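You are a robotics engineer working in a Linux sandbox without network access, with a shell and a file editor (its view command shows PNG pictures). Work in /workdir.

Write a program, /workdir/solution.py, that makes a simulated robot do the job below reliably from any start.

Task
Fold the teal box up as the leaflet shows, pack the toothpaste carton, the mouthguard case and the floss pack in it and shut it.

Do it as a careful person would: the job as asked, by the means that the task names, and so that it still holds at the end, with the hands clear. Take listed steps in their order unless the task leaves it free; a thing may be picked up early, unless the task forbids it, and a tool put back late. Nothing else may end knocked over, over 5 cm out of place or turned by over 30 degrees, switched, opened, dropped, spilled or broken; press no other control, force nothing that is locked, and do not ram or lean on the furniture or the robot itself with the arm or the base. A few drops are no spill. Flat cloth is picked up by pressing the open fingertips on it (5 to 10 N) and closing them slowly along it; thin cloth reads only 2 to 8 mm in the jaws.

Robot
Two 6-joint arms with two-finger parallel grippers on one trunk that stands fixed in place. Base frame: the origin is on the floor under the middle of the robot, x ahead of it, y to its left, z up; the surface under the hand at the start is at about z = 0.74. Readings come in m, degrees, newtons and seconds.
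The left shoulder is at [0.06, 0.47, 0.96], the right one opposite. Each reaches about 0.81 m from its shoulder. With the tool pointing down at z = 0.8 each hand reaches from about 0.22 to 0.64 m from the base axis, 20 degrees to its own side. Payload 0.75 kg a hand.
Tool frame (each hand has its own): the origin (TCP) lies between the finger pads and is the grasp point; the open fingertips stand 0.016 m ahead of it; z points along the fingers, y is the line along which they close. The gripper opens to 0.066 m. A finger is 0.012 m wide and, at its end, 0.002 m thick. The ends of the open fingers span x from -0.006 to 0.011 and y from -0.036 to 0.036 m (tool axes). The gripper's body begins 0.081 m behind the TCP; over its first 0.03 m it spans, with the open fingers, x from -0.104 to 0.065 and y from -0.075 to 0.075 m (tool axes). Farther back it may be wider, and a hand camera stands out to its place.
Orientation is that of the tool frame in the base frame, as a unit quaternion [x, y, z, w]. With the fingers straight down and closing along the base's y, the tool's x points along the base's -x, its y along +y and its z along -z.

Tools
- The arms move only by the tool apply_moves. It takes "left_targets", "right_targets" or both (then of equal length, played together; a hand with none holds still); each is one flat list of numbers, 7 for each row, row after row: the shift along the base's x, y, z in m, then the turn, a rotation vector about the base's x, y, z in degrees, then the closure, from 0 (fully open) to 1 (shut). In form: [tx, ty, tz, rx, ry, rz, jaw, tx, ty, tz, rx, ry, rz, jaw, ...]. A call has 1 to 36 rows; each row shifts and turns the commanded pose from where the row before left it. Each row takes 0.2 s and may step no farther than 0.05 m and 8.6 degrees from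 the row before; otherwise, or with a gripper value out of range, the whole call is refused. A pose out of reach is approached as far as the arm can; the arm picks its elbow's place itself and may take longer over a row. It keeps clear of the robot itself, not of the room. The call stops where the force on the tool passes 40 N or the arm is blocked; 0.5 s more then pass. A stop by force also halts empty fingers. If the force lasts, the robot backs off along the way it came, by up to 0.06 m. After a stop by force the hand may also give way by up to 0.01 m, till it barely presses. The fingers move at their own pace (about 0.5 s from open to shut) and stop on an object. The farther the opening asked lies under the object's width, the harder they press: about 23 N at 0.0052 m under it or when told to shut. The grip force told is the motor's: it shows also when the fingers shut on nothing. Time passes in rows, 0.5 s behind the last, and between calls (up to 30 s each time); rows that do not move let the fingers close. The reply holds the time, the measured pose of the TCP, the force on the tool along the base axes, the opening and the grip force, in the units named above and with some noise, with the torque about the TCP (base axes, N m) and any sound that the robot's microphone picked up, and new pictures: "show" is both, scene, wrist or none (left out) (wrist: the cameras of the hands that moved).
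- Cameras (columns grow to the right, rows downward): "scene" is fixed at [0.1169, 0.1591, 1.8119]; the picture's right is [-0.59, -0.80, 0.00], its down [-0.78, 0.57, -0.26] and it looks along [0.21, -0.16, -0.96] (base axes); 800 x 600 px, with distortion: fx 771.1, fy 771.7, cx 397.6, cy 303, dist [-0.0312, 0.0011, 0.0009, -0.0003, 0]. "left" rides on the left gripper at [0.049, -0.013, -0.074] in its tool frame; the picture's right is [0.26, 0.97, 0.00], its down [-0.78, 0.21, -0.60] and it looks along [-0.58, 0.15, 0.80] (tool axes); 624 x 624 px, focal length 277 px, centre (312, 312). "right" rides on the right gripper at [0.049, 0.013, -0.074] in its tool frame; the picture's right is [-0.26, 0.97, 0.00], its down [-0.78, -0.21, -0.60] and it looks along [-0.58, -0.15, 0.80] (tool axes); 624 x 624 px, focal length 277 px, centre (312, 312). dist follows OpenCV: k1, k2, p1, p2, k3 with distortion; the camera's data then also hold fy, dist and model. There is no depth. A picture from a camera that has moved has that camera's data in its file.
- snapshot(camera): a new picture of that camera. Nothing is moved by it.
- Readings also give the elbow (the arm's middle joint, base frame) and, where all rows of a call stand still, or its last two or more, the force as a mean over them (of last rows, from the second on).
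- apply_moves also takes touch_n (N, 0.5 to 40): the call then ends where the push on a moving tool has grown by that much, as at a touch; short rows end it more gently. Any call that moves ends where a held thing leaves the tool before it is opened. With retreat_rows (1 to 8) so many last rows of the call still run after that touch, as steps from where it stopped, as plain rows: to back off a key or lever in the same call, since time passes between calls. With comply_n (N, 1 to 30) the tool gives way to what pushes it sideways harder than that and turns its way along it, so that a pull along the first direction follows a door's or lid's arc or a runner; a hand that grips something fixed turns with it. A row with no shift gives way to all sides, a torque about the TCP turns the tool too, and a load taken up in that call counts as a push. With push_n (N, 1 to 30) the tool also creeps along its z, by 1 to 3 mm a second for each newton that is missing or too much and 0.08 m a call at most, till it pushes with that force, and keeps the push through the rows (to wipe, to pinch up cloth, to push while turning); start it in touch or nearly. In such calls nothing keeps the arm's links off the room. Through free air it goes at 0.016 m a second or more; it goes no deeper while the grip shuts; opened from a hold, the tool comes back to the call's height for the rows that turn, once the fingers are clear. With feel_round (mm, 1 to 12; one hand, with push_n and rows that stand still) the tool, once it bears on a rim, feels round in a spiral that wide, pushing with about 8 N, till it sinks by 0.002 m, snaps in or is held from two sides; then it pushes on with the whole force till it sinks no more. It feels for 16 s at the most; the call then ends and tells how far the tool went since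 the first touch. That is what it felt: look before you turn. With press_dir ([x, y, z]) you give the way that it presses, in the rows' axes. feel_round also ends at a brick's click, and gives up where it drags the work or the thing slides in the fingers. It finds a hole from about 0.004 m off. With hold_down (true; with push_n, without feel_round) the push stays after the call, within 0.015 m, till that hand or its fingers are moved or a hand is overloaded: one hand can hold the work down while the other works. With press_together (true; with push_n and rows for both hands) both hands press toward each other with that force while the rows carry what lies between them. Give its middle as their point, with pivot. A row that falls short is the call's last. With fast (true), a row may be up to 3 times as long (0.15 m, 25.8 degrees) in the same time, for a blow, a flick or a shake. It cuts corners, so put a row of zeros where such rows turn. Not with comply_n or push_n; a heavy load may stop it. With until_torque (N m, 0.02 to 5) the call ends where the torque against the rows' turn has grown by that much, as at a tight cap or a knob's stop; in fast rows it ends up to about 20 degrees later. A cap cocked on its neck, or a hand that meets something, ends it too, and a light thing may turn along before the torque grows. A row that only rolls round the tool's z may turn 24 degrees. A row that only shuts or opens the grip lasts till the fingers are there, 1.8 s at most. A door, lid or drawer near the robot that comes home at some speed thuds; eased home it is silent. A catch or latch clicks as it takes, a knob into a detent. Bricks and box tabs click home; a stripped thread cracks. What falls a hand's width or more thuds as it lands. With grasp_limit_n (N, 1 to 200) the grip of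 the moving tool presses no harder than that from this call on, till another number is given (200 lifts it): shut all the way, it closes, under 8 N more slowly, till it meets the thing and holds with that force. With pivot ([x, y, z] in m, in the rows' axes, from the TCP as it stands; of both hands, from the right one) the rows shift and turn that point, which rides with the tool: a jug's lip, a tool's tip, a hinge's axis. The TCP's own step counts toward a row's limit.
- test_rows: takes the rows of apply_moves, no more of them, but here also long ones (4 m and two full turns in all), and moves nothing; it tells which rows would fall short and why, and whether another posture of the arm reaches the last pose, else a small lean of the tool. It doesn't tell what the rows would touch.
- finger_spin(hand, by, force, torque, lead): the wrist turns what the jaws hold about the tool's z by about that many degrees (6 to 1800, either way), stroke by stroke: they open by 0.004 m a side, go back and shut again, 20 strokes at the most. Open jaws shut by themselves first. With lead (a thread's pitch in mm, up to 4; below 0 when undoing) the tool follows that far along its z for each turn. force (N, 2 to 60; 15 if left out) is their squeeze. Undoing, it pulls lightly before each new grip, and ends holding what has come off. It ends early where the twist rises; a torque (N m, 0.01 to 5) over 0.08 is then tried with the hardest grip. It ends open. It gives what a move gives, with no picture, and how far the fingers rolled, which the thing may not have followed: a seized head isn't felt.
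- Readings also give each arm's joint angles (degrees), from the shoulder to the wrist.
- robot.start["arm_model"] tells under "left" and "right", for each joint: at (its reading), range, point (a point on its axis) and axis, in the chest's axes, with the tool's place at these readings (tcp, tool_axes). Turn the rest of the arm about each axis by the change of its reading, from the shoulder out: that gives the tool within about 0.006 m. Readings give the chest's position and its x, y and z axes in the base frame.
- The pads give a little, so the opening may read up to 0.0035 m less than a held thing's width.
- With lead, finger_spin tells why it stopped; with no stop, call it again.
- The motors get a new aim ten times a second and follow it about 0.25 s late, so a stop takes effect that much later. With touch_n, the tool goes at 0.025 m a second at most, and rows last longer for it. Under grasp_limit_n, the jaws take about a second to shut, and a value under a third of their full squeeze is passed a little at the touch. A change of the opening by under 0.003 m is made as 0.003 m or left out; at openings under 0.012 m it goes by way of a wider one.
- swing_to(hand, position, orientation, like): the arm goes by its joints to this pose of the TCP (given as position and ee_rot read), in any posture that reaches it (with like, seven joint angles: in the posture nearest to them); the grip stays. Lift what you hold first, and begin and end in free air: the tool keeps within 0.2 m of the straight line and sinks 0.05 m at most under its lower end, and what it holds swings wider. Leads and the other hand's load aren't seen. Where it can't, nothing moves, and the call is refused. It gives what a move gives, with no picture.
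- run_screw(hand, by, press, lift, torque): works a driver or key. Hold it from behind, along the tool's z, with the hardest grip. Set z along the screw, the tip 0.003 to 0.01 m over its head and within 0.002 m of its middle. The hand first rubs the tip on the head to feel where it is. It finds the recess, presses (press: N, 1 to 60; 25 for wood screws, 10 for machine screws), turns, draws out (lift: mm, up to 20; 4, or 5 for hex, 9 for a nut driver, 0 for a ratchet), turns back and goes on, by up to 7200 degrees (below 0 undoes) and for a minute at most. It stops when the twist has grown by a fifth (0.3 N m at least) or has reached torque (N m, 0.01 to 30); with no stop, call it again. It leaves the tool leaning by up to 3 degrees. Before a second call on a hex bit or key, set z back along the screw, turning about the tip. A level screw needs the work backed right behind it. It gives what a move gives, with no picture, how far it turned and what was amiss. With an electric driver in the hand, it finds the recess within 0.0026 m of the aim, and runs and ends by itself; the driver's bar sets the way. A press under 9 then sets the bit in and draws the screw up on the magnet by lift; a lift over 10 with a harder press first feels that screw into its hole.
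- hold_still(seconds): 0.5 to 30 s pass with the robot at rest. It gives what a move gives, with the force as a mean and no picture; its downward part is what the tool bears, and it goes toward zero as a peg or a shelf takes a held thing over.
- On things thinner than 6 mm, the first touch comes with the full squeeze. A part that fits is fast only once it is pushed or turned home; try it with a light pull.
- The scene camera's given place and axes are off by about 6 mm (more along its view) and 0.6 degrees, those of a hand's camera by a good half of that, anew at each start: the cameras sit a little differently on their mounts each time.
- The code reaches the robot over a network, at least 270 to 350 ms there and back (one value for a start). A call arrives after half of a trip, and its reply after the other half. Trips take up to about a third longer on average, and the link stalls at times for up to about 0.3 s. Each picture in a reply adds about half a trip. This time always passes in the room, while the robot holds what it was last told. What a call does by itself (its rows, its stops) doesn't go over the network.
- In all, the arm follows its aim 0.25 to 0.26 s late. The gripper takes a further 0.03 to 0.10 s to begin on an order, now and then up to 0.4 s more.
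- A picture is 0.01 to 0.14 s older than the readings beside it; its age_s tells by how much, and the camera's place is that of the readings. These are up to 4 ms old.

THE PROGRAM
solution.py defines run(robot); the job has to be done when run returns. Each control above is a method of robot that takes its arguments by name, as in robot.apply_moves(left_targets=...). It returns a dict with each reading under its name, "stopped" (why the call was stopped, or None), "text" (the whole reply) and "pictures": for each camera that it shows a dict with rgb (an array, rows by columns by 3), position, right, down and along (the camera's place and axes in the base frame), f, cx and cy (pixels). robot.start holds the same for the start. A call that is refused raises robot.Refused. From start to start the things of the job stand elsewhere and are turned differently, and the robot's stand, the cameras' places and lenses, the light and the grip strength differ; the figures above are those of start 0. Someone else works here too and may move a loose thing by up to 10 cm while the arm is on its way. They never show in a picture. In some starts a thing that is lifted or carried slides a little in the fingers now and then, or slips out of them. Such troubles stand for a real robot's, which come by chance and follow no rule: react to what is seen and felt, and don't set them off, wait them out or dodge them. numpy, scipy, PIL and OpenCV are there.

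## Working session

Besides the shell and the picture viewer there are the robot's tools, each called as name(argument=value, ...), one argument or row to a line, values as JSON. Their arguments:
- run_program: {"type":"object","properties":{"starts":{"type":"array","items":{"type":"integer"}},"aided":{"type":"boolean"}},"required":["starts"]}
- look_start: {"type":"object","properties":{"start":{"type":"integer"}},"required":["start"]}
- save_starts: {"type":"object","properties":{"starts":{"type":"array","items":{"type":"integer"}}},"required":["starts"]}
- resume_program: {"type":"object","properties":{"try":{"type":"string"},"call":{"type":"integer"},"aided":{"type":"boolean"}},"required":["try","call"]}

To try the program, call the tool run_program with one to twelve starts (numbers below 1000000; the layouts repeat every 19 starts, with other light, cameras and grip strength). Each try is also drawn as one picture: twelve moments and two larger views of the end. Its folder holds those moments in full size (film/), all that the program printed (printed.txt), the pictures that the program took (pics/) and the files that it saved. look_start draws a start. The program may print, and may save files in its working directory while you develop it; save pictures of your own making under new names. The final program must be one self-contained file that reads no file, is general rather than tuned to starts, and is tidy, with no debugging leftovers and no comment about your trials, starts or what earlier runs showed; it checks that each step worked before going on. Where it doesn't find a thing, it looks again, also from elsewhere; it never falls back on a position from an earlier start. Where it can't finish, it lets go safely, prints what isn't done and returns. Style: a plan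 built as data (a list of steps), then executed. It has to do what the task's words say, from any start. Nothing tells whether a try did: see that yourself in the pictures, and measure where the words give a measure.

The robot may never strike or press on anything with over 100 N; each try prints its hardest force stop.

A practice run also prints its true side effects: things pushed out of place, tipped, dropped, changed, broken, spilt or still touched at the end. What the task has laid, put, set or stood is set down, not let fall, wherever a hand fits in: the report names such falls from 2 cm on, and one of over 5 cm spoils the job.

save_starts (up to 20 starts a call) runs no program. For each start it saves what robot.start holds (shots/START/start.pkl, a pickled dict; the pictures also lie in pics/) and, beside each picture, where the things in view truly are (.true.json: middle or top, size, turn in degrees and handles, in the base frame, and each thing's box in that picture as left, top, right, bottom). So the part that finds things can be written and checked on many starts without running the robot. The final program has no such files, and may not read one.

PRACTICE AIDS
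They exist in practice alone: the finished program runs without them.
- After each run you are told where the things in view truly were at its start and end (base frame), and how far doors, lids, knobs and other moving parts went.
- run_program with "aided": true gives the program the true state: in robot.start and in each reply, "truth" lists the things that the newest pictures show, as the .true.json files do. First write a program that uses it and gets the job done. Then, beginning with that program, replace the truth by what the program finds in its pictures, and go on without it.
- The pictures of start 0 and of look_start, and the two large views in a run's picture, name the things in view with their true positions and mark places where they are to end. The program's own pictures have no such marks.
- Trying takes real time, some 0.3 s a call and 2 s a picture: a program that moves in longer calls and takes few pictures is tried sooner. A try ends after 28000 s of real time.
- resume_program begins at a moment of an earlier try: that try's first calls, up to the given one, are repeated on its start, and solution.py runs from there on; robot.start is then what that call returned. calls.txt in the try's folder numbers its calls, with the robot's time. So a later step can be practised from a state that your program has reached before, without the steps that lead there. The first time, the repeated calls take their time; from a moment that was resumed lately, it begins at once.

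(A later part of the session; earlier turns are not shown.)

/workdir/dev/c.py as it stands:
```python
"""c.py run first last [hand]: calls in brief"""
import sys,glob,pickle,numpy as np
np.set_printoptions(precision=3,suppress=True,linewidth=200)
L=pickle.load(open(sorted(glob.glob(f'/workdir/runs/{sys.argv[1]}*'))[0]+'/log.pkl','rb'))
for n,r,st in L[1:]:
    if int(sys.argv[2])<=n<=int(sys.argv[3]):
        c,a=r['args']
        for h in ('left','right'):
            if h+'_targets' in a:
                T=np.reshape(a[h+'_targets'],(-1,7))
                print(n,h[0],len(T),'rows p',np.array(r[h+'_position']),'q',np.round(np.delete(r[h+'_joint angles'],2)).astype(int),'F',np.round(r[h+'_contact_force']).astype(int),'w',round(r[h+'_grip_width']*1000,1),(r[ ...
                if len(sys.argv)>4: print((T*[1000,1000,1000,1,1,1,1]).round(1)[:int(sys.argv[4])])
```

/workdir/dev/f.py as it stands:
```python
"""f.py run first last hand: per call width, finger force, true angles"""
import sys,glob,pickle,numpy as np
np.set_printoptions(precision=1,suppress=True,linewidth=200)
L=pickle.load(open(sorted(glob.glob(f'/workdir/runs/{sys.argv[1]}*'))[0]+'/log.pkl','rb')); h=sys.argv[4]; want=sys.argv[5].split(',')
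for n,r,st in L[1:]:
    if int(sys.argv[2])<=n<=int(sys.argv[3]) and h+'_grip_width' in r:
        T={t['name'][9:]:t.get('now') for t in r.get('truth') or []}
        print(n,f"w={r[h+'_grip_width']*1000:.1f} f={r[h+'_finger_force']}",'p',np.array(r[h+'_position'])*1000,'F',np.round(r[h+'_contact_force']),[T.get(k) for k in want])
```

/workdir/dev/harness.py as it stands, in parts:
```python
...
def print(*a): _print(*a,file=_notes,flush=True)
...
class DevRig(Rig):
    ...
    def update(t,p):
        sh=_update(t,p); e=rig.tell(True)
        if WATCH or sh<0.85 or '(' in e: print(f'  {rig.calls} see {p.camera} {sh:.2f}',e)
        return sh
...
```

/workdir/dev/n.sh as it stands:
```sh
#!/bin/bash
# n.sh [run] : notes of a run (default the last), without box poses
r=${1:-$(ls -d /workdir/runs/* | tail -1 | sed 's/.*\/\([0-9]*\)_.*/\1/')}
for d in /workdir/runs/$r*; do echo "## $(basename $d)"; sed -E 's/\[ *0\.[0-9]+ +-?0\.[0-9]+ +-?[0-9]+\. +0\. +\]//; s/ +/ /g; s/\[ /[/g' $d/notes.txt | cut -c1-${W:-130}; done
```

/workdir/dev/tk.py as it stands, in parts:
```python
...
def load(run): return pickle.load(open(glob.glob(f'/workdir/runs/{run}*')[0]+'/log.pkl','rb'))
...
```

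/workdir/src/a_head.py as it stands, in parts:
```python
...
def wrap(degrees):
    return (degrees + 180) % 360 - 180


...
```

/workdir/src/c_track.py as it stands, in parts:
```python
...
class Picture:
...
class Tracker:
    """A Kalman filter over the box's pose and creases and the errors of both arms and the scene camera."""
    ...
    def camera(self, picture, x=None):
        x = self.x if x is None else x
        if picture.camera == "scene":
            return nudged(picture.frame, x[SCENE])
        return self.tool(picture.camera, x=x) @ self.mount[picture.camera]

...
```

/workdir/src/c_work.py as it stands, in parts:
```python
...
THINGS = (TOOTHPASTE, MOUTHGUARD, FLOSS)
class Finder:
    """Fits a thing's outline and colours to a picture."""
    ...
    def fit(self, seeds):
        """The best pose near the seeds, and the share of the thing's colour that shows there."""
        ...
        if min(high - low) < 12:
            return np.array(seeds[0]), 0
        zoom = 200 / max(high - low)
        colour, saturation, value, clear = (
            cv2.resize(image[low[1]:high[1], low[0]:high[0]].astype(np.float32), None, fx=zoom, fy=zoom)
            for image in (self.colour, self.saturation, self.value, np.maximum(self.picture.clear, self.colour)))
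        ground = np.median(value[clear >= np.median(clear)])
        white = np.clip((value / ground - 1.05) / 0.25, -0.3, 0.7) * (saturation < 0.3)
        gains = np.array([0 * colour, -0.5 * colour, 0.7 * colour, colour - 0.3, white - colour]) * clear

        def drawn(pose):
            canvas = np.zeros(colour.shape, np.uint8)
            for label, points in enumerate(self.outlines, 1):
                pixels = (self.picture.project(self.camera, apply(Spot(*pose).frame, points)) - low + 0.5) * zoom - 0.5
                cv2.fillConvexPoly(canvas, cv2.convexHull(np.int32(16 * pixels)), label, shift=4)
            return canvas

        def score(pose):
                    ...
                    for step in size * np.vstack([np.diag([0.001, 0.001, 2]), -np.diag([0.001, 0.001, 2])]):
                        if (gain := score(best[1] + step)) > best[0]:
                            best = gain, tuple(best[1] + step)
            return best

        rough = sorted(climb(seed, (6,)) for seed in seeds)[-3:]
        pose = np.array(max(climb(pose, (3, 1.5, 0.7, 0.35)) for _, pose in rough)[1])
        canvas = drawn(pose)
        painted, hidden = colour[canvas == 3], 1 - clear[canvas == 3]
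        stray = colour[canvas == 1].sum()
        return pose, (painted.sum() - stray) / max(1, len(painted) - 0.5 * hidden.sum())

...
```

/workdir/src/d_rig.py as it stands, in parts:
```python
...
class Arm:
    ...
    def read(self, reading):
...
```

View /workdir/v/a.png

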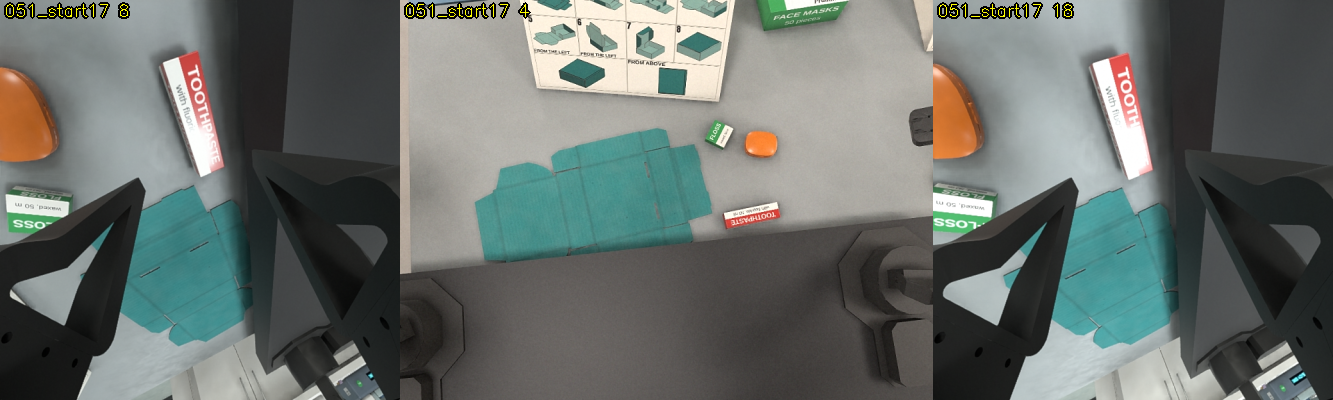

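```bash
cd /workdir && for s in 0 6; do W=140 dev/n.sh 051_start$s | sed -n '/== 4/,$p' | grep -v -E ' sweep |lag=' | cut -c1-125; done; python3 dev/c.py 051_start8 85 92 | cut -c1-120; python3 dev/c.py 051_start8 154 156 | cut -c1-120
```

```text
== 4 fold the far side up call 55 t=None
 77 w 64.4 2:64/11 8:43/2 
 81 rest 0 
 91 w 65.5 2:65/10 8:65/10 11:64/11 14:64/10 17:64/11 24:42/0 fs=10
 95 rest 8 
 107 w 65.5 2:65/6 8:64/6 11:64/7 14:64/6 17:63/7 24:62/7 33:54/4 42:48/6 fs=46
 110 see scene 0.99 d[6.7 8.3 -0.5] fs=19(25)
 111 rest 25 fs=19
115 STOP stopped in row 7 (left hand): the force on the tool passed its limit at 40 N (the readings are from after the stop);
 115 TROUBLE stopped in row 7 (left hand): the force on the tool passed its limit at 40 N (th ['fold_up', 'raise_edge', 'stro
 127 measured far side 32.0 
 143 w 59.7 2:59/7 8:58/7 11:58/7 14:57/6 17:54/6 24:48/5 33:45/6 42:44/7 fs=66
 146 see scene 1.00 d[6.2 8.6 -1.1] fs=32(27)
 147 rest 27 fs=32
 155 w 53.3 2:43/4 8:38/2 fs=66
 158 see scene 1.00 d[7.1 7.9 -0.9] fs=34(27)
 159 rest 27 fs=34
 175 see scene 1.00 d[7.3 8. -1.1] fs=69(75)
 191 see scene 1.00 d[6.9 8.7 -1.1] fs=82(75) ffe=-0(-5) fbe=-0(-5)
 191 measured far side 86.0 fs=82 ffe=-0 fbe=-0
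== 5 fold the near side up call 191 t=None
 210 w 61.8 2:62/10 8:61/12 11:61/11 14:61/10 17:42/0 ns=4
 214 rest 6 
 226 w 62.2 2:62/6 8:62/7 11:61/7 14:61/7 17:61/6 24:60/7 33:57/6 42:52/3 ns=50
 229 see scene 0.99 d[6.6 8.1 -0.5] ns=22(26)
 230 rest 26 ns=22
 242 w 61.4 2:61/7 8:60/6 11:59/7 14:58/6 17:57/8 24:55/6 33:45/4 42:44/7 ns=69
 245 see scene 0.99 d[8.2 8.2 -0.7] ns=56(36)
 246 rest 36 ns=36
 262 see scene 1.00 d[6.4 7.7 -1. ] ns=72(75)
 278 see scene 0.99 d[6.8 7.9 -0.8] ns=83(75) nfe=-4 nbe=-4
 278 measured near side 80.0 ns=83 nfe=-4 nbe=-4
== 6 fold the back ears in call 278 t=None
 307 let go fbe=90
 319 let go nbe=90
 322 measured far back ear 91.0 
 323 measured near back ear 91.0 
== 7 fold the front ears in call 323 t=None
 347 let go ffe=90
 359 let go nfe=91
 362 measured far front ear 90.0 
 363 measured near front ear 91.0 
== 8 lift the edge of the front wall call 363 t=None
 379 w 55.0 2:55/11 8:55/10 11:55/10 14:54/11 17:54/11 24:54/10 33:53/10 42:47/8 top=3 inner=43
 382 see scene 0.89 d[3.9 5.4 -0.3] top=-0 inner=17(24)
 383 rest 24 top=-0 inner=17
 395 w 58.9 2:58/7 8:58/6 11:57/7 14:57/7 17:56/7 24:55/7 33:52/6 42:47/6 [0.356 0. -1. 0. ] top=8 inner=59
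 398 see scene 0.92 d[4.6 5. -0.5] front=4(0) top=8(-0) inner=48(37)
 399 rest 37 top=0 inner=29
== 9 roll the front wall over the ears call 400 t=801.9
424 STOP stopped in row 3 (right hand): the force on the tool passed its limit at 40 N (the readings are from after the stop)
 424 TROUBLE stopped in row 3 (right hand): the force on the tool passed its limit at 40 N (t ['roll_front_wall', 'lead', 'mo
 432 see scene 0.86 d[4.5 4.9 -0.1] nfe=94(92) ffe=93(91) front=53(0) top=1 inner=51(37)
 434 see left 1.00 d[4.5 4.9 -0.1] nfe=94(92) ffe=93(91) front=53(0) top=1 inner=51(37)
 438 see right 0.30 d[4.5 6.9 -0.1] nfe=94(92) ffe=93(91) front=52(0) top=1 inner=51(37)
457 STOP stopped in row 1 (right hand): the held thing left the tool; the commanded pose is now the measured one
 464 squeezed w=9.0 f=18.4 [0.362 0.016 2. 1. ] fs=87 top=54 inner=124
== 10 click its tabs in call 465 t=909.6
477 STOP stopped in row 1 (left hand): the force on the tool passed its limit at 42 N (the readings are from after the stop);
 477 TROUBLE stopped in row 1 (left hand): the force on the tool passed its limit at 42 N (th ['click_tabs', 'move', 'move'] 
484 HEARD thud
 485 see scene 0.00 d[48.7 482.3 -41.9] ns=84(87) fs=83(88) front=51(91) top=34(57) inner=75(120) back=-6(-0)
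 485 see scene 0.53 d[24. -62. -5.9] ns=84(87) fs=83(88) front=51(91) top=34(57) inner=75(120) back=-6(-0)
 485 TROUBLE the box is not in sight ['find_box'] [0.316 -0.462 43. 8. ] ns=84 fs=83 front=51 top=34 inner=75 back=-6
 486 see scene 0.53 d[24. -62. -5.9] fs=83(88) front=51(91) top=34(57) inner=75(120) back=-6(-0)
 486 see scene 0.56 d[20. -26. -5.9] fs=83(88) front=51(91) top=34(57) inner=75(120) back=-6(-0)
 486 TROUBLE the box is not in sight ['find_box'] [0.316 -0.462 43. 8. ]
FAILED
== 4 fold the far side up call 55 t=None
 86 w 65.5 2:65/9 8:64/10 11:43/0 
 90 rest 1 
 103 w 63.8 2:64/10 8:63/10 11:63/10 14:62/10 17:62/10 24:59/6 33:42/0 fs=10
 107 rest 12 
111 STOP stopped in row 4 (left hand): the force on the tool passed its limit at 40 N (the readings are from after the stop);
 111 TROUBLE stopped in row 4 (left hand): the force on the tool passed its limit at 40 N (th ['fold_up', 'raise_edge', 'stro
 124 measured far side 38.0 
 137 w 64.5 2:64/5 8:64/8 11:63/7 14:63/5 17:55/2 fs=25
 140 see scene 0.99 d[-0.9 0.8 0.4] fs=13(12)
 141 rest 12 fs=13
145 STOP stopped in row 5 (left hand): the force on the tool passed its limit at 40 N (the readings are from after the stop);
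 145 TROUBLE stopped in row 5 (left hand): the force on the tool passed its limit at 40 N (th ['fold_up', 'raise_edge', 'stro
 158 measured far side 38.0 
 174 w 61.9 2:62/5 8:61/8 11:60/7 14:60/5 17:57/6 24:55/6 33:48/9 42:47/6 fs=57
 178 rest 27 fs=28
 188 w 55.8 2:54/5 8:46/6 11:38/3 14:38/1 fs=64
 191 see scene 0.98 d[-0.6 0.2 -0.2] fs=36(27)
 192 rest 27 fs=33
 208 see scene 1.00 d[-0. 0.5 0. ] fs=68(75)
218 STOP stopped in row 1 (left hand): the held thing left the tool; the commanded pose is now the measured one
 225 see scene 0.99 d[-0.6 1.2 0. ] fs=84(75) ffe=-3(-5) fbe=-3(-5)
 225 measured far side 84.0 fs=84 ffe=-3 fbe=-3
== 5 fold the near side up call 225 t=None
 248 w 60.8 2:61/10 8:60/10 11:60/10 14:60/10 17:59/10 24:58/8 33:54/8 42:50/10 ns=46
 251 see scene 0.99 d[-0.7 1.4 0.3] ns=19(22)
 252 rest 22 ns=19
 264 w 59.7 2:59/7 8:58/9 11:58/8 14:57/5 17:56/8 24:54/6 33:51/6 42:45/6 ns=66
 267 see scene 1.00 d[1.3 0.9 -0.1] ns=55(35)
 268 rest 35 ns=34
 284 see scene 1.00 d[-0.4 1.6 0.6] ns=70(75)
 300 see scene 0.97 d[0.3 1.7 -0.3] ns=82(75) nfe=-1(-5) nbe=-2(-5)
 300 measured near side 77.0 ns=82 nfe=-1 nbe=-2
== 6 fold the back ears in call 300 t=None
 331 let go fbe=90
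 343 let go nbe=90
 346 measured far back ear 91.0 
 347 measured near back ear 89.0 
== 7 fold the front ears in call 347 t=None
 371 let go ffe=90
 383 let go nfe=91
 386 measured far front ear 88.0 
 387 measured near front ear 91.0 
== 8 lift the edge of the front wall call 387 t=None
 402 w 56.7 2:57/10 8:56/10 11:56/10 14:56/10 17:56/10 24:56/10 33:48/0 ffe=92 inner=5
 406 rest 13 
 418 w 58.8 2:58/8 8:58/7 11:58/6 14:58/6 17:58/6 24:57/8 33:55/6 42:51/6 ffe=94 top=10 inner=42
 421 see scene 0.98 d[-0.2 -0.3 -0.5] top=0 inner=16(32)
 422 rest 32 top=0 inner=16
 436 w 59.2 2:59/8 8:58/7 11:58/5 14:57/9 17:57/8 24:56/5 33:54/7 42:51/5 top=8 inner=61
 439 see scene 0.98 d[0.1 -0.7 -0.5] top=-0 inner=29(44)
 440 rest 44 top=-0 inner=29
== 9 roll the front wall over the ears call 441 t=872.2
 474 squeezed w=8.0 f=30.4 [0.362 0.014 -1. 1. ] top=56 inner=123
== 10 click its tabs in call 475 t=931.5
 478 see left 0.99 d[-2.6 -3.8 -0.1] top=52(57)
 480 see left 0.99 d[-3.3 -3.8 -0.1] top=52(57)
486 STOP stopped in row 1 (left hand): the force on the tool passed its limit at 40 N (the readings are from after the stop);
 486 TROUBLE stopped in row 1 (left hand): the force on the tool passed its limit at 40 N (th ['click_tabs', 'move', 'move'] 
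 494 see scene 0.00 d[109.7 441.2 -69.1] ns=92(88) top=34(57) inner=119 back=-32(-0) lid=-9(-0)
 494 see scene 0.31 d[-57. -103. -63.1] ns=92(88) top=34(57) inner=119 back=-32(-0) lid=-9(-0)
 494 TROUBLE the box is not in sight ['find_box'] [0.249 -0.433 68. 71. ] ns=92 top=34 inner=119 back=-32 lid=-9
 495 see scene 0.33 d[-57. -102. -64.1] ns=92(88) top=34(57) back=-32(-0) lid=-9(-0)
 495 see scene 0.29 d[-57. -98. -64.1] ns=92(88) top=34(57) back=-32(-0) lid=-9(-0)
 495 TROUBLE the box is not in sight ['find_box'] [0.249 -0.434 69. 71. ]
FAILED
85 l 4 rows p [0.434 0.157 0.771] q [ 46  35 102 -35  29 -20] F [-1  1 -7] w 47.6 
87 l 6 rows p [0.456 0.16  0.765] q [ 38  44  80  -1  54 -55] F [-15  11   3] w 65.5 
88 l 6 rows p [0.449 0.16  0.758] q [ 38  46  78   2  58 -57] F [ 20 -13  -2] w 66.1 
89 l 1 rows p [0.447 0.16  0.757] q [ 39  45  81   0  55 -56] F [ 17 -13  -1] w 65.8 
90 l 1 rows p [0.447 0.16  0.757] q [ 39  45  81   0  55 -56] F [ 15 -11   3] w 65.8 
91 l 4 rows p [0.449 0.16  0.757] q [ 38  46  78   0  58 -55] F [ 1 -1  5] w 64.1 stopped in row 4 (left hand): the forc
92 l 1 rows p [0.452 0.157 0.764] q [ 39  45  78   0  58 -55] F [ 9 -7 -8] w 65.5 
154 l 1 rows p [0.423 0.164 0.757] q [ 40  41  88   1  51 -52] F [ 16 -11   0] w 65.5 
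155 l 1 rows p [0.423 0.164 0.757] q [ 40  41  88   1  51 -52] F [ 14 -10   7] w 65.5 
156 l 5 rows p [0.425 0.163 0.757] q [ 40  43  85   1  54 -51] F [ 7 -7  6] w 64.1 stopped in row 5 (left hand): the for
```

```bash
cd /workdir && python3 dev/c.py 051_start8 89 91 7 | cut -c1-140; python3 dev/c.py 051_start0 112 115 7 | cut -c1-140;  python3 dev/c.py 051_start6 481 486 | cut -c1-120; python3 dev/c.py 051_start0 473 477 | cut -c1-120; W=140 dev/n.sh 051_start0 | sed -n '/== 9/,/424 STOP/p' | cut -c1-140; python3 dev/c.py 051_start0 420 424 | cut -c1-120
```

```text
89 l 1 rows p [0.447 0.16  0.757] q [ 39  45  81   0  55 -56] F [ 17 -13  -1] w 65.8 
[[ 0.9  0.4 -0.6 -0.1 -3.  -0.1  0. ]]
90 l 1 rows p [0.447 0.16  0.757] q [ 39  45  81   0  55 -56] F [ 15 -11   3] w 65.8 
[[-2.7  2.2 -6.8  0.5  0.7  0.   0. ]]
91 l 4 rows p [0.449 0.16  0.757] q [ 38  46  78   0  58 -55] F [ 1 -1  5] w 64.1 stopped in row 4 (left hand): the force on th
[[  2.6   3.  -15.    1.1   1.4   0.1   0. ]
 [  4.   -1.5  -0.1   0.   -0.    0.    0. ]
 [  4.   -1.5  -0.1   0.   -0.    0.    0. ]
 [ -0.6  -4.7  15.3  -1.1  -1.3  -0.1   0. ]]
112 l 7 rows p [0.419 0.16  0.759] q [ 39  44  83   6  58 -55] F [ 16 -10  -1] w 66.0 
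[[-3.9 -0.2 -0.3 -0.   2.4 -0.1  0. ]
 [-3.9 -0.2 -0.4 -0.   2.4 -0.1  0. ]
 [ 1.1 -0.8 -2.2 -0.2 -0.3  0.   0. ]
 [ 0.1 -0.1 -3.  -0.  -0.   0.   0. ]
 [-2.6  2.1 -6.3  0.5  0.6 -0.   0. ]
 [-4.3 -3.1 14.6 -0.8 -1.1 -0.1  0. ]
 [-4.5  0.3 -0.2  0.   0.   0.   0. ]]
113 l 1 rows p [0.417 0.161 0.758] q [ 40  42  86   4  54 -53] F [14 -8  0] w 65.8 
[[ 0.2  1.1 -1.3  0.2 -3.1  0.   0. ]]
114 l 1 rows p [0.417 0.161 0.758] q [ 40  42  86   4  54 -53] F [12 -8  5] w 65.7 
[[-2.5  2.1 -6.2  0.5  0.6 -0.   0. ]]
115 l 7 rows p [0.432 0.155 0.758] q [ 39  45  79   4  59 -53] F [ 8 -5  2] w 65.2 stopped in row 7 (left hand): the force on th
[[  3.8   3.9 -14.3   1.1   1.4   0.1   0. ]
 [  5.1  -0.3  -0.1  -0.    0.   -0.    0. ]
 [  5.1  -0.3  -0.1  -0.    0.   -0.    0. ]
 [  5.1  -0.3  -0.1  -0.    0.   -0.    0. ]
 [  5.1  -0.3  -0.1  -0.    0.   -0.    0. ]
 [  5.1  -0.3  -0.1  -0.    0.   -0.    0. ]
 [ -0.5  -4.5  15.   -1.1  -1.4  -0.    0. ]]
481 l 3 rows p [ 0.29  -0.063  0.823] q [ 71  41  77 -20  42  -5] F [ 2 -5  6] w 0.0 
482 l 2 rows p [ 0.29  -0.062  0.817] q [ 71  42  77 -20  41  -5] F [ 0 -5 15] w 0.0 
483 r 1 rows p [ 0.416 -0.068  0.776] q [48 50 65  3 65 48] F [-6 -8 -1] w 9.4 
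484 l 2 rows p [ 0.29  -0.062  0.816] q [ 71  42  78 -20  41  -4] F [-5 11 32] w 0.0 
485 r 1 rows p [ 0.417 -0.069  0.776] q [47 50 65  3 65 48] F [ 7  7 -2] w 11.9 
486 l 1 rows p [ 0.291 -0.062  0.815] q [ 71  42  77 -20  41  -5] F [-2  5  2] w 0.0 stopped in row 1 (left hand): the f
473 l 2 rows p [ 0.303 -0.047  0.812] q [ 69  42  77 -19  44  -2] F [-3  0 15] w 0.0 
474 r 1 rows p [ 0.419 -0.051  0.781] q [50 51 63 -1 64 51] F [10 12 -1] w 8.5 
475 l 2 rows p [ 0.304 -0.049  0.811] q [ 69  42  77 -20  43  -2] F [-2 -2 33] w 0.0 
476 r 1 rows p [ 0.419 -0.052  0.78 ] q [50 51 63 -1 64 50] F [12 13 -5] w 12.1 
477 l 1 rows p [ 0.306 -0.048  0.809] q [ 69  42  78 -20  42  -2] F [  4 -10   3] w 0.0 stopped in row 1 (left hand): th
== 9 roll the front wall over the ears call 400 t=801.9
 410 (-174, 8, 0, 45) w=0/18 lag=[3. -0.] P=[0. 0.] F=[-11. -10. 9.] inner=33
 411 (-160, 22, 0, 45) w=0/18 lag=[2. 2.] P=[0. 0.] F=[-1. -3. -10.] front=5 top=5 inner=42
 413 (-148, 45, 0, 45) w=0/18 lag=[1. 2.] P=[1. 2.] F=[-2. -4. -11.] front=16 top=7 inner=46
 414 (-125, 68, 0, 45) w=0/18 lag=[1. -0.] P=[1. 2.] F=[-0. -4. -8.] [0.358 0. -1. 0. ] front=37 inner=48
 415 (-100, 80, 0, 45) w=0/18 lag=[0. -2.] P=[1. 2.] F=[-2. -4. -8.] [0.358 0. -1. 0. ] front=55
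 417 (-100, 80, 48, 45) w=48/0 lag=[1. -2.] P=[1. -0.] F=[3. 1. 7.] [0.358 0. -1. 0. ]
 418 (-72, 82, 48, 45) w=48/0 lag=[1. -1.] P=[1. -0.] F=[-10. -10. 6.] [0.358 0. -1. 0. ] front=74
 419 (-47, 76, 48, 45) w=48/0 lag=[0. -0.] P=[1. -0.] F=[-12. -12. 6.] [0.358 0. -1. 0. ] nfe=96 ffe=95 front=91 top=10 inner=50
 420 (-35, 58, 48, 25) w=49/1 lag=[0. -3.] P=[1. -0.] F=[-14. -16. 6.] [0.358 0. -1. 0. ] nfe=115 ffe=108 top=14 inner=70
 423 (-30, 42, 49, 8) w=49/1 lag=[-0. -9.] P=[4. -5.] F=[-7. -14. 16.] [0.359 0. -1. 0. ] nfe=118 front=93 inner=83
424 STOP stopped in row 3 (right hand): the force on the tool passed its limit at 40 N (the readings are from after the stop); the commanded
420 r 4 rows p [ 0.412 -0.06   0.807] q [43 38 88 29 39 26] F [-14 -16   6] w 48.7 
421 r 5 rows p [ 0.414 -0.052  0.806] q [48 44 72  6 57 48] F [-17 -23  11] w 48.9 
422 r 1 rows p [ 0.414 -0.051  0.805] q [48 44 72  6 57 49] F [-16 -22  14] w 48.8 
423 r 1 rows p [ 0.414 -0.051  0.805] q [48 44 72  6 57 49] F [ -7 -14  16] w 48.8 
424 r 3 rows p [ 0.416 -0.049  0.808] q [50 48 62  0 67 53] F [12 14  6] w 47.7 stopped in row 3 (right hand): the force
```

```bash
cd /workdir && W=150 dev/n.sh 051_start6 | sed -n '/== 9/,/== 10/p' | tail -10 | sed -E 's/\[0\.[0-9]+ [^]]*\]//'; for r in $(grep -l 'HEARD click' runs/0[34]*/notes.txt); do echo $r; grep -B1 -A1 'HEARD click' $r | cut -c1-100 | head -4; done | tail -20;  r=$(grep -l 'squeezed' runs/04*/notes.txt | tail -1); echo $r; grep -B9 squeezed $r | sed -E 's/\[ *0\.[0-9]+ [^]]*\]//; s/ +/ /g' | cut -c1-130
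```

```text
 458 (-72, 82, 48, 45) w=48/0 lag=[-1. -2.] P=[4. -1.] F=[-8. -9. 4.] front=70 inner=54
 459 (-47, 76, 48, 45) w=49/1 lag=[-1. -3.] P=[4. -1.] F=[-9. -8. 6.] front=89 inner=50
 461 (-35, 58, 48, 25) w=49/0 lag=[-0. -4.] P=[5. -3.] F=[-8. -10. 8.] nfe=107 ffe=114 front=92 top=14 inner=68
 464 (-30, 42, 49, 8) w=49/1 lag=[0. -6.] P=[4. -4.] F=[-12. -17. 11.] inner=86
 467 (-31, 32, 47, 0) w=48/0 lag=[-0. -14.] P=[3. -5.] F=[-14. -18. 17.] 
 470 (-37, 22, 41, 0) w=45/10 lag=[-2. -19.] P=[3. -5.] F=[4. 4. 26.] ns=85 fs=88 nfe=102 ffe=110 top=8 inner=102
 471 (-46, 14, 32, 0) w=33/4 lag=[1. -0.] P=[3. -5.] F=[5. 5. 7.] ns=87 nfe=90 ffe=90 front=90 top=14 inner=132
 472 (-58, 14, 20, 0) w=24/11 lag=[-1. 0.] P=[3. -5.] F=[14. 16. -2.] top=26 inner=130
 474 squeezed w=8.0 f=30.4  top=56 inner=123
== 10 click its tabs in call 475 t=931.5
runs/044_start0/notes.txt
  363 see left 0.96 d[ 2.7  0.1 -0.8] ns=88 fs=88 nfe=90 ffe=90 nbe=79 fbe=79 front=90 top=53(58) in
374 HEARD click, click
== 12 shift_box call 383 t=None
runs/041_start0/notes.txt
 342 (-72, 82, 48, 45) w=47/0 lag=[ 2. -1.] P=[0. 0.] F=[-10. -10. 5.] fs=80 nfe=86 ffe=86 front=74
 343 (-47, 76, 48, 45) w=47/0 lag=[ 2. -2.] P=[0. 0.] F=[-11. -12. 6.] nfe=91 ffe=91 front=91
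 346 (-35, 58, 48, 25) w=48/0 lag=[-0. -1.] P=[-1. -1.] F=[ -8. -10. 5.] nfe=95 ffe=95 top=14 inner=76
 347 (-30, 42, 49, 8) w=48/1 lag=[ 1. -3.] P=[-1. -1.] F=[-12. -17. 6.] nfe=92 ffe=92 top=12 inner=96
 349 (-31, 32, 47, 0) w=48/2 lag=[ 0. -4.] P=[ 3. -5.] F=[-5. -9. 13.] inner=105
 352 (-37, 22, 41, 0) w=42/4 lag=[ 1. -2.] P=[ 2. -5.] F=[ -8. -13. 12.] fs=84 nfe=90 ffe=90 top=16 inner=116
353 STOP stopped in row 1 (right hand): the held thing left the tool; the commanded pose is now the measured one
 354 (-46, 14, 32, 0) w=35/12 lag=[-1. -3.] P=[ 2. -5.] F=[11. 11. 7.] ns=85 top=24 inner=120
 355 (-58, 14, 20, 0) w=27/11 lag=[-2. -2.] P=[ 2. -5.] F=[15. 17. -6.] fs=86 top=29 inner=124
 357 squeezed w=10.0 f=17.5 ns=87 top=53
```

```bash
cd /workdir && python3 dev/c.py 044 368 378 | cut -c1-100; python3 dev/f.py 044 368 378 left 'wall top,inner wall,front wall' | cut -d']' -f3- | tr '\n' ' '; echo; python3 dev/f.py 051_start6 481 487 left 'wall top,inner wall,front wall'| cut -d']' -f3- | tr '\n' ' '; echo;  python3 dev/f.py 051_start0 473 478 left 'wall top,inner wall,front wall'| cut -d']' -f3- | tr '\n' ' '; grep -n -i -B2 -A12 'click' dev/lib0.py | head -5; python3 - <<'EOF'
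import pickle
L=pickle.load(open('/workdir/runs/051_start6/log.pkl','rb'))
print([r['text'][:700] for n,r,_ in L if n==486][0])
EOF
```

```text
368 r 1 rows p [ 0.408 -0.069  0.778] q [49 47 71  0 60 54] F [-3 -5 -6] w 11.8 
369 l 1 rows p [ 0.291 -0.057  0.809] q [ 71  43  76 -18  43  -5] F [-3  4 36] w 0.0 
371 l 3 rows p [ 0.29  -0.057  0.809] q [ 71  43  76 -18  44  -6] F [  4 -12   2] w 0.0 
372 r 1 rows p [ 0.408 -0.068  0.78 ] q [49 47 71  0 60 54] F [4 3 0] w 8.5 
373 l 3 rows p [ 0.29  -0.056  0.809] q [ 71  43  76 -18  44  -6] F [-3  9 27] w 0.0 
374 r 1 rows p [ 0.408 -0.068  0.78 ] q [49 47 71  0 60 54] F [ 4  4 -3] w 11.5 
375 l 1 rows p [ 0.291 -0.056  0.808] q [ 71  43  76 -18  44  -6] F [-4  8 33] w 0.0 
377 l 3 rows p [ 0.29  -0.055  0.807] q [ 70  43  76 -18  44  -6] F [ 0 -2 -1] w 0.0 
378 l 3 rows p [ 0.288 -0.052  0.837] q [ 71  40  76 -16  48  -8] F [-1  1 -8] w 0.0 
 [70.5, 105.8, 89.6]  [70.8, 105.4, 89.5]  [70.6, 105.5, 89.6]  [68.6, 107.4, 90.4]  [68.5, 111.4, 90.0]  [68.4, 111.6, 90.0]  [82.7, 96.5, 89.7]  [84.5, 96.0, 89.7]  [89.9, 90.6, 89.7]  [89.5, 89.8, 89.6]  [89.5, 89.8, 89.5] 
 [51.7, 121.5, 90.4]  [52.2, 121.2, 90.4]  [55.7, 122.2, 90.5]  [60.5, 119.0, 90.5]  [70.4, 106.2, 89.6]  [69.7, 106.7, 89.7]  [68.0, 107.2, 89.6] 
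 [55.8, 120.0, 90.4]  [58.5, 120.8, 90.5]  [61.0, 118.6, 90.4]  [70.2, 104.7, 89.5]  [69.6, 104.8, 89.5]  [68.8, 105.0, 89.5] time_s: 948.8
left_position: [0.291, -0.0619, 0.8154]
left_ee_rot: [0.684, 0.696, 0.022, 0.217]
left_contact_force: [-1.7, 4.6, 2.0]
left_moment: [-0.24, -0.12, -0.09]
left_grip_width: 0.0
left_finger_force: 26.0
left_joint angles: [71.0, 41.9, 0.0, 77.4, -20.3, 40.8, -4.9]
left_elbow: [0.1398, 0.2391, 1.143]
right_position: [0.4169, -0.0689, 0.7762]
right_ee_rot: [0.017, 1.0, 0.01, -0.022]
right_contact_force: [0.1, 0.2, 1.2]
right_moment: [0.06, 0.05, -0.01]
right_grip_width: 0.0119
right_finger_force: 0.7
right_joint angles: [47.4, 50.4, 0.0, 65.3, 2.9, 65.2, 48.2]
right_elbow: [0.2418, -0.272, 1.1048]
left joints allow a turn about the tool's z of: [170.0, -180.0]
chest position: [-0.000
```

```bash
cd /workdir && for d in runs/051*; do echo $d $(ls -l --time-style=+%T $d/notes.txt $d/film.png $d/calls.txt | awk '{print $6}') $(ls -ltr --time-style=+%T $d/pics | sed -n '2p;$p' | awk '{print $6}') $(ls $d/pics/*.png | wc -l) $(du -sh $d | cut -f1); done; df -h /workdir | tail -1; nproc; head -30 runs/051_start0/calls.txt | cut -c1-80 | awk 'NR%3==0'
```

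```text
runs/051_start0 00:00:00 00:00:00 11:49:22 00:00:00 00:00:00 79 159M
runs/051_start15 00:00:00 00:00:00 11:33:43 00:00:00 00:00:00 27 53M
runs/051_start17 00:00:00 00:00:00 11:32:09 00:00:00 00:00:00 15 32M
runs/051_start6 00:00:00 00:00:00 11:48:48 00:00:00 00:00:00 82 159M
runs/051_start8 00:00:00 00:00:00 11:36:43 00:00:00 00:00:00 41 80M
runs/051_start9 00:00:00 00:00:00 11:34:12 00:00:00 00:00:00 33 64M
/dev/vda        252G  6.1G   76G   8% /
2
3 5.4 s snapshot
6 8.4 s snapshot
9 16.0 s apply_moves
12 19.9 s snapshot
15 24.0 s apply_moves
18 33.9 s apply_moves
21 38.2 s snapshot
24 50.8 s apply_moves
27 53.4 s snapshot
30 57.5 s apply_moves
```

```bash
cd /workdir && cat > dev/it4.py <<'EOF'
"""it4.py run: refit every sighting of a run, print shares"""
import sys,glob,pickle,re
for f in sorted(glob.glob('/workdir/src/?_*.py')): exec(open(f).read())
np.set_printoptions(precision=3,suppress=True)
for d in sorted(glob.glob(f'/workdir/runs/{sys.argv[1]}*')):
    L={n:(r,st) for n,r,st in pickle.load(open(d+'/log.pkl','rb'))}; out=[]
    for n,cam,w in re.findall(r'(\d+) (right|scene) (tooth|mouth|floss)',open(d+'/notes.txt').read()):
        r,st=L[int(n)]; T=Tracker(); T.__dict__.update(L.get(int(n)+1,(0,st))[1]['tracker']); th=[t for t in THINGS if t.name.startswith(w)][0]
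        p=Picture(cam,r['pictures'][cam]); k=st['rest']['places'].get(th.name); t=[t for t in r['truth'] if t['name']==th.name]
        if k is None or not t: continue
        pose,sh=Finder(p,T.camera(p),th).fit([k]); m=1 if th.labelled else 2
        out.append(f"{w[0]}{sh*100:.0f}/{wrap(m*(pose[2]-t[0]['yaw']))/m:.0f}")
    print(d[-7:],*out)
EOF
python3 dev/it4.py 051; python3 - <<'EOF'
s=open('/workdir/src/c_work.py').read()
s=s.replace("""        gains = np.array([0 * colour, -0.5 * colour, 0.7 * colour, colour - 0.3, white - colour]) * clear
""","""        glare = (value > 240) * (1 - colour)
        gains = np.array([0 * colour, -0.5 * colour, 0.7 * colour, colour - 0.3 + 0.5 * glare, white - colour]) * clear
""")
s=s.replace("painted, hidden = colour[canvas == 3], 1 - clear[canvas == 3]","painted, hidden = colour[canvas == 3], np.maximum(1 - clear, 1.5 * glare)[canvas == 3]")
open('/workdir/src/c_work.py','w').write(s)
EOF
python3 dev/it4.py 051
```

```text
_start0 t74/-1 t75/-1 t74/-1 t75/-1 t75/-1 m90/-2 m93/0 m92/-1 m90/0 m92/2 m92/0 f54/-0 f71/-1 f71/-2 f74/-0 f78/-2 f69/-0
start15 t70/1 t70/0 t66/0 t71/0 t69/0 m87/4 m90/-1 m89/0 m92/2 m93/5 m86/3 f62/-1 f68/0 f68/-0 f73/0 f76/-0 f74/-1
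start17 t36/3 t79/0 t37/1 t79/0 t36/1
_start6 t56/1 t53/1 t57/0 t65/0 t71/1 m92/-1 m91/0 m93/1 m93/2 m92/4 m95/-2 f59/1 f59/1 f58/0 f63/1 f66/1 f63/0
_start8 t71/-6 t70/-3 t72/-2 t71/-2 t70/0 m92/-4 m91/-1 m91/1 m90/1 m90/2 m93/2 f52/-0 f72/-0 f73/0 f75/0 f78/0 f74/1
_start9 t58/1 t61/0 t66/1 t73/1 t71/1 m90/-3 m95/0 m96/-0 m0/12 m92/1 m97/0 m97/0 m96/-1 m96/-1 m97/0 f60/0 f58/1 f58/1 f62/1 f67/1 f60/0
_start0 t87/-1 t88/-1 t87/-1 t85/-1 t87/-1 m90/-2 m95/-1 m94/0 m94/0 m94/2 m94/0 f54/-0 f76/-1 f77/-1 f78/-1 f84/-2 f75/-0
start15 t85/1 t84/0 t87/0 t85/0 t82/0 m89/4 m91/-1 m91/0 m92/2 m93/5 m91/2 f63/-1 f76/0 f73/-0 f77/0 f76/-0 f82/-1
start17 t47/1 t87/0 t51/1 t87/0 t55/0
_start6 t59/1 t59/1 t59/0 t65/0 t80/1 m93/-1 m94/0 m95/1 m93/2 m92/4 m96/-2 f59/1 f59/1 f60/0 f65/1 f66/1 f64/0
_start8 t71/-6 t72/-3 t73/-2 t72/-2 t80/0 m92/-4 m91/-1 m91/1 m91/1 m90/2 m93/2 f52/-0 f72/-0 f74/0 f75/0 f78/0 f74/1
_start9 t58/1 t63/0 t66/1 t73/1 t71/1 m90/-3 m95/0 m96/-0 m0/12 m92/1 m97/0 m97/0 m96/-1 m96/-1 m97/0 f60/0 f58/1 f60/1 f65/1 f67/1 f60/0
```

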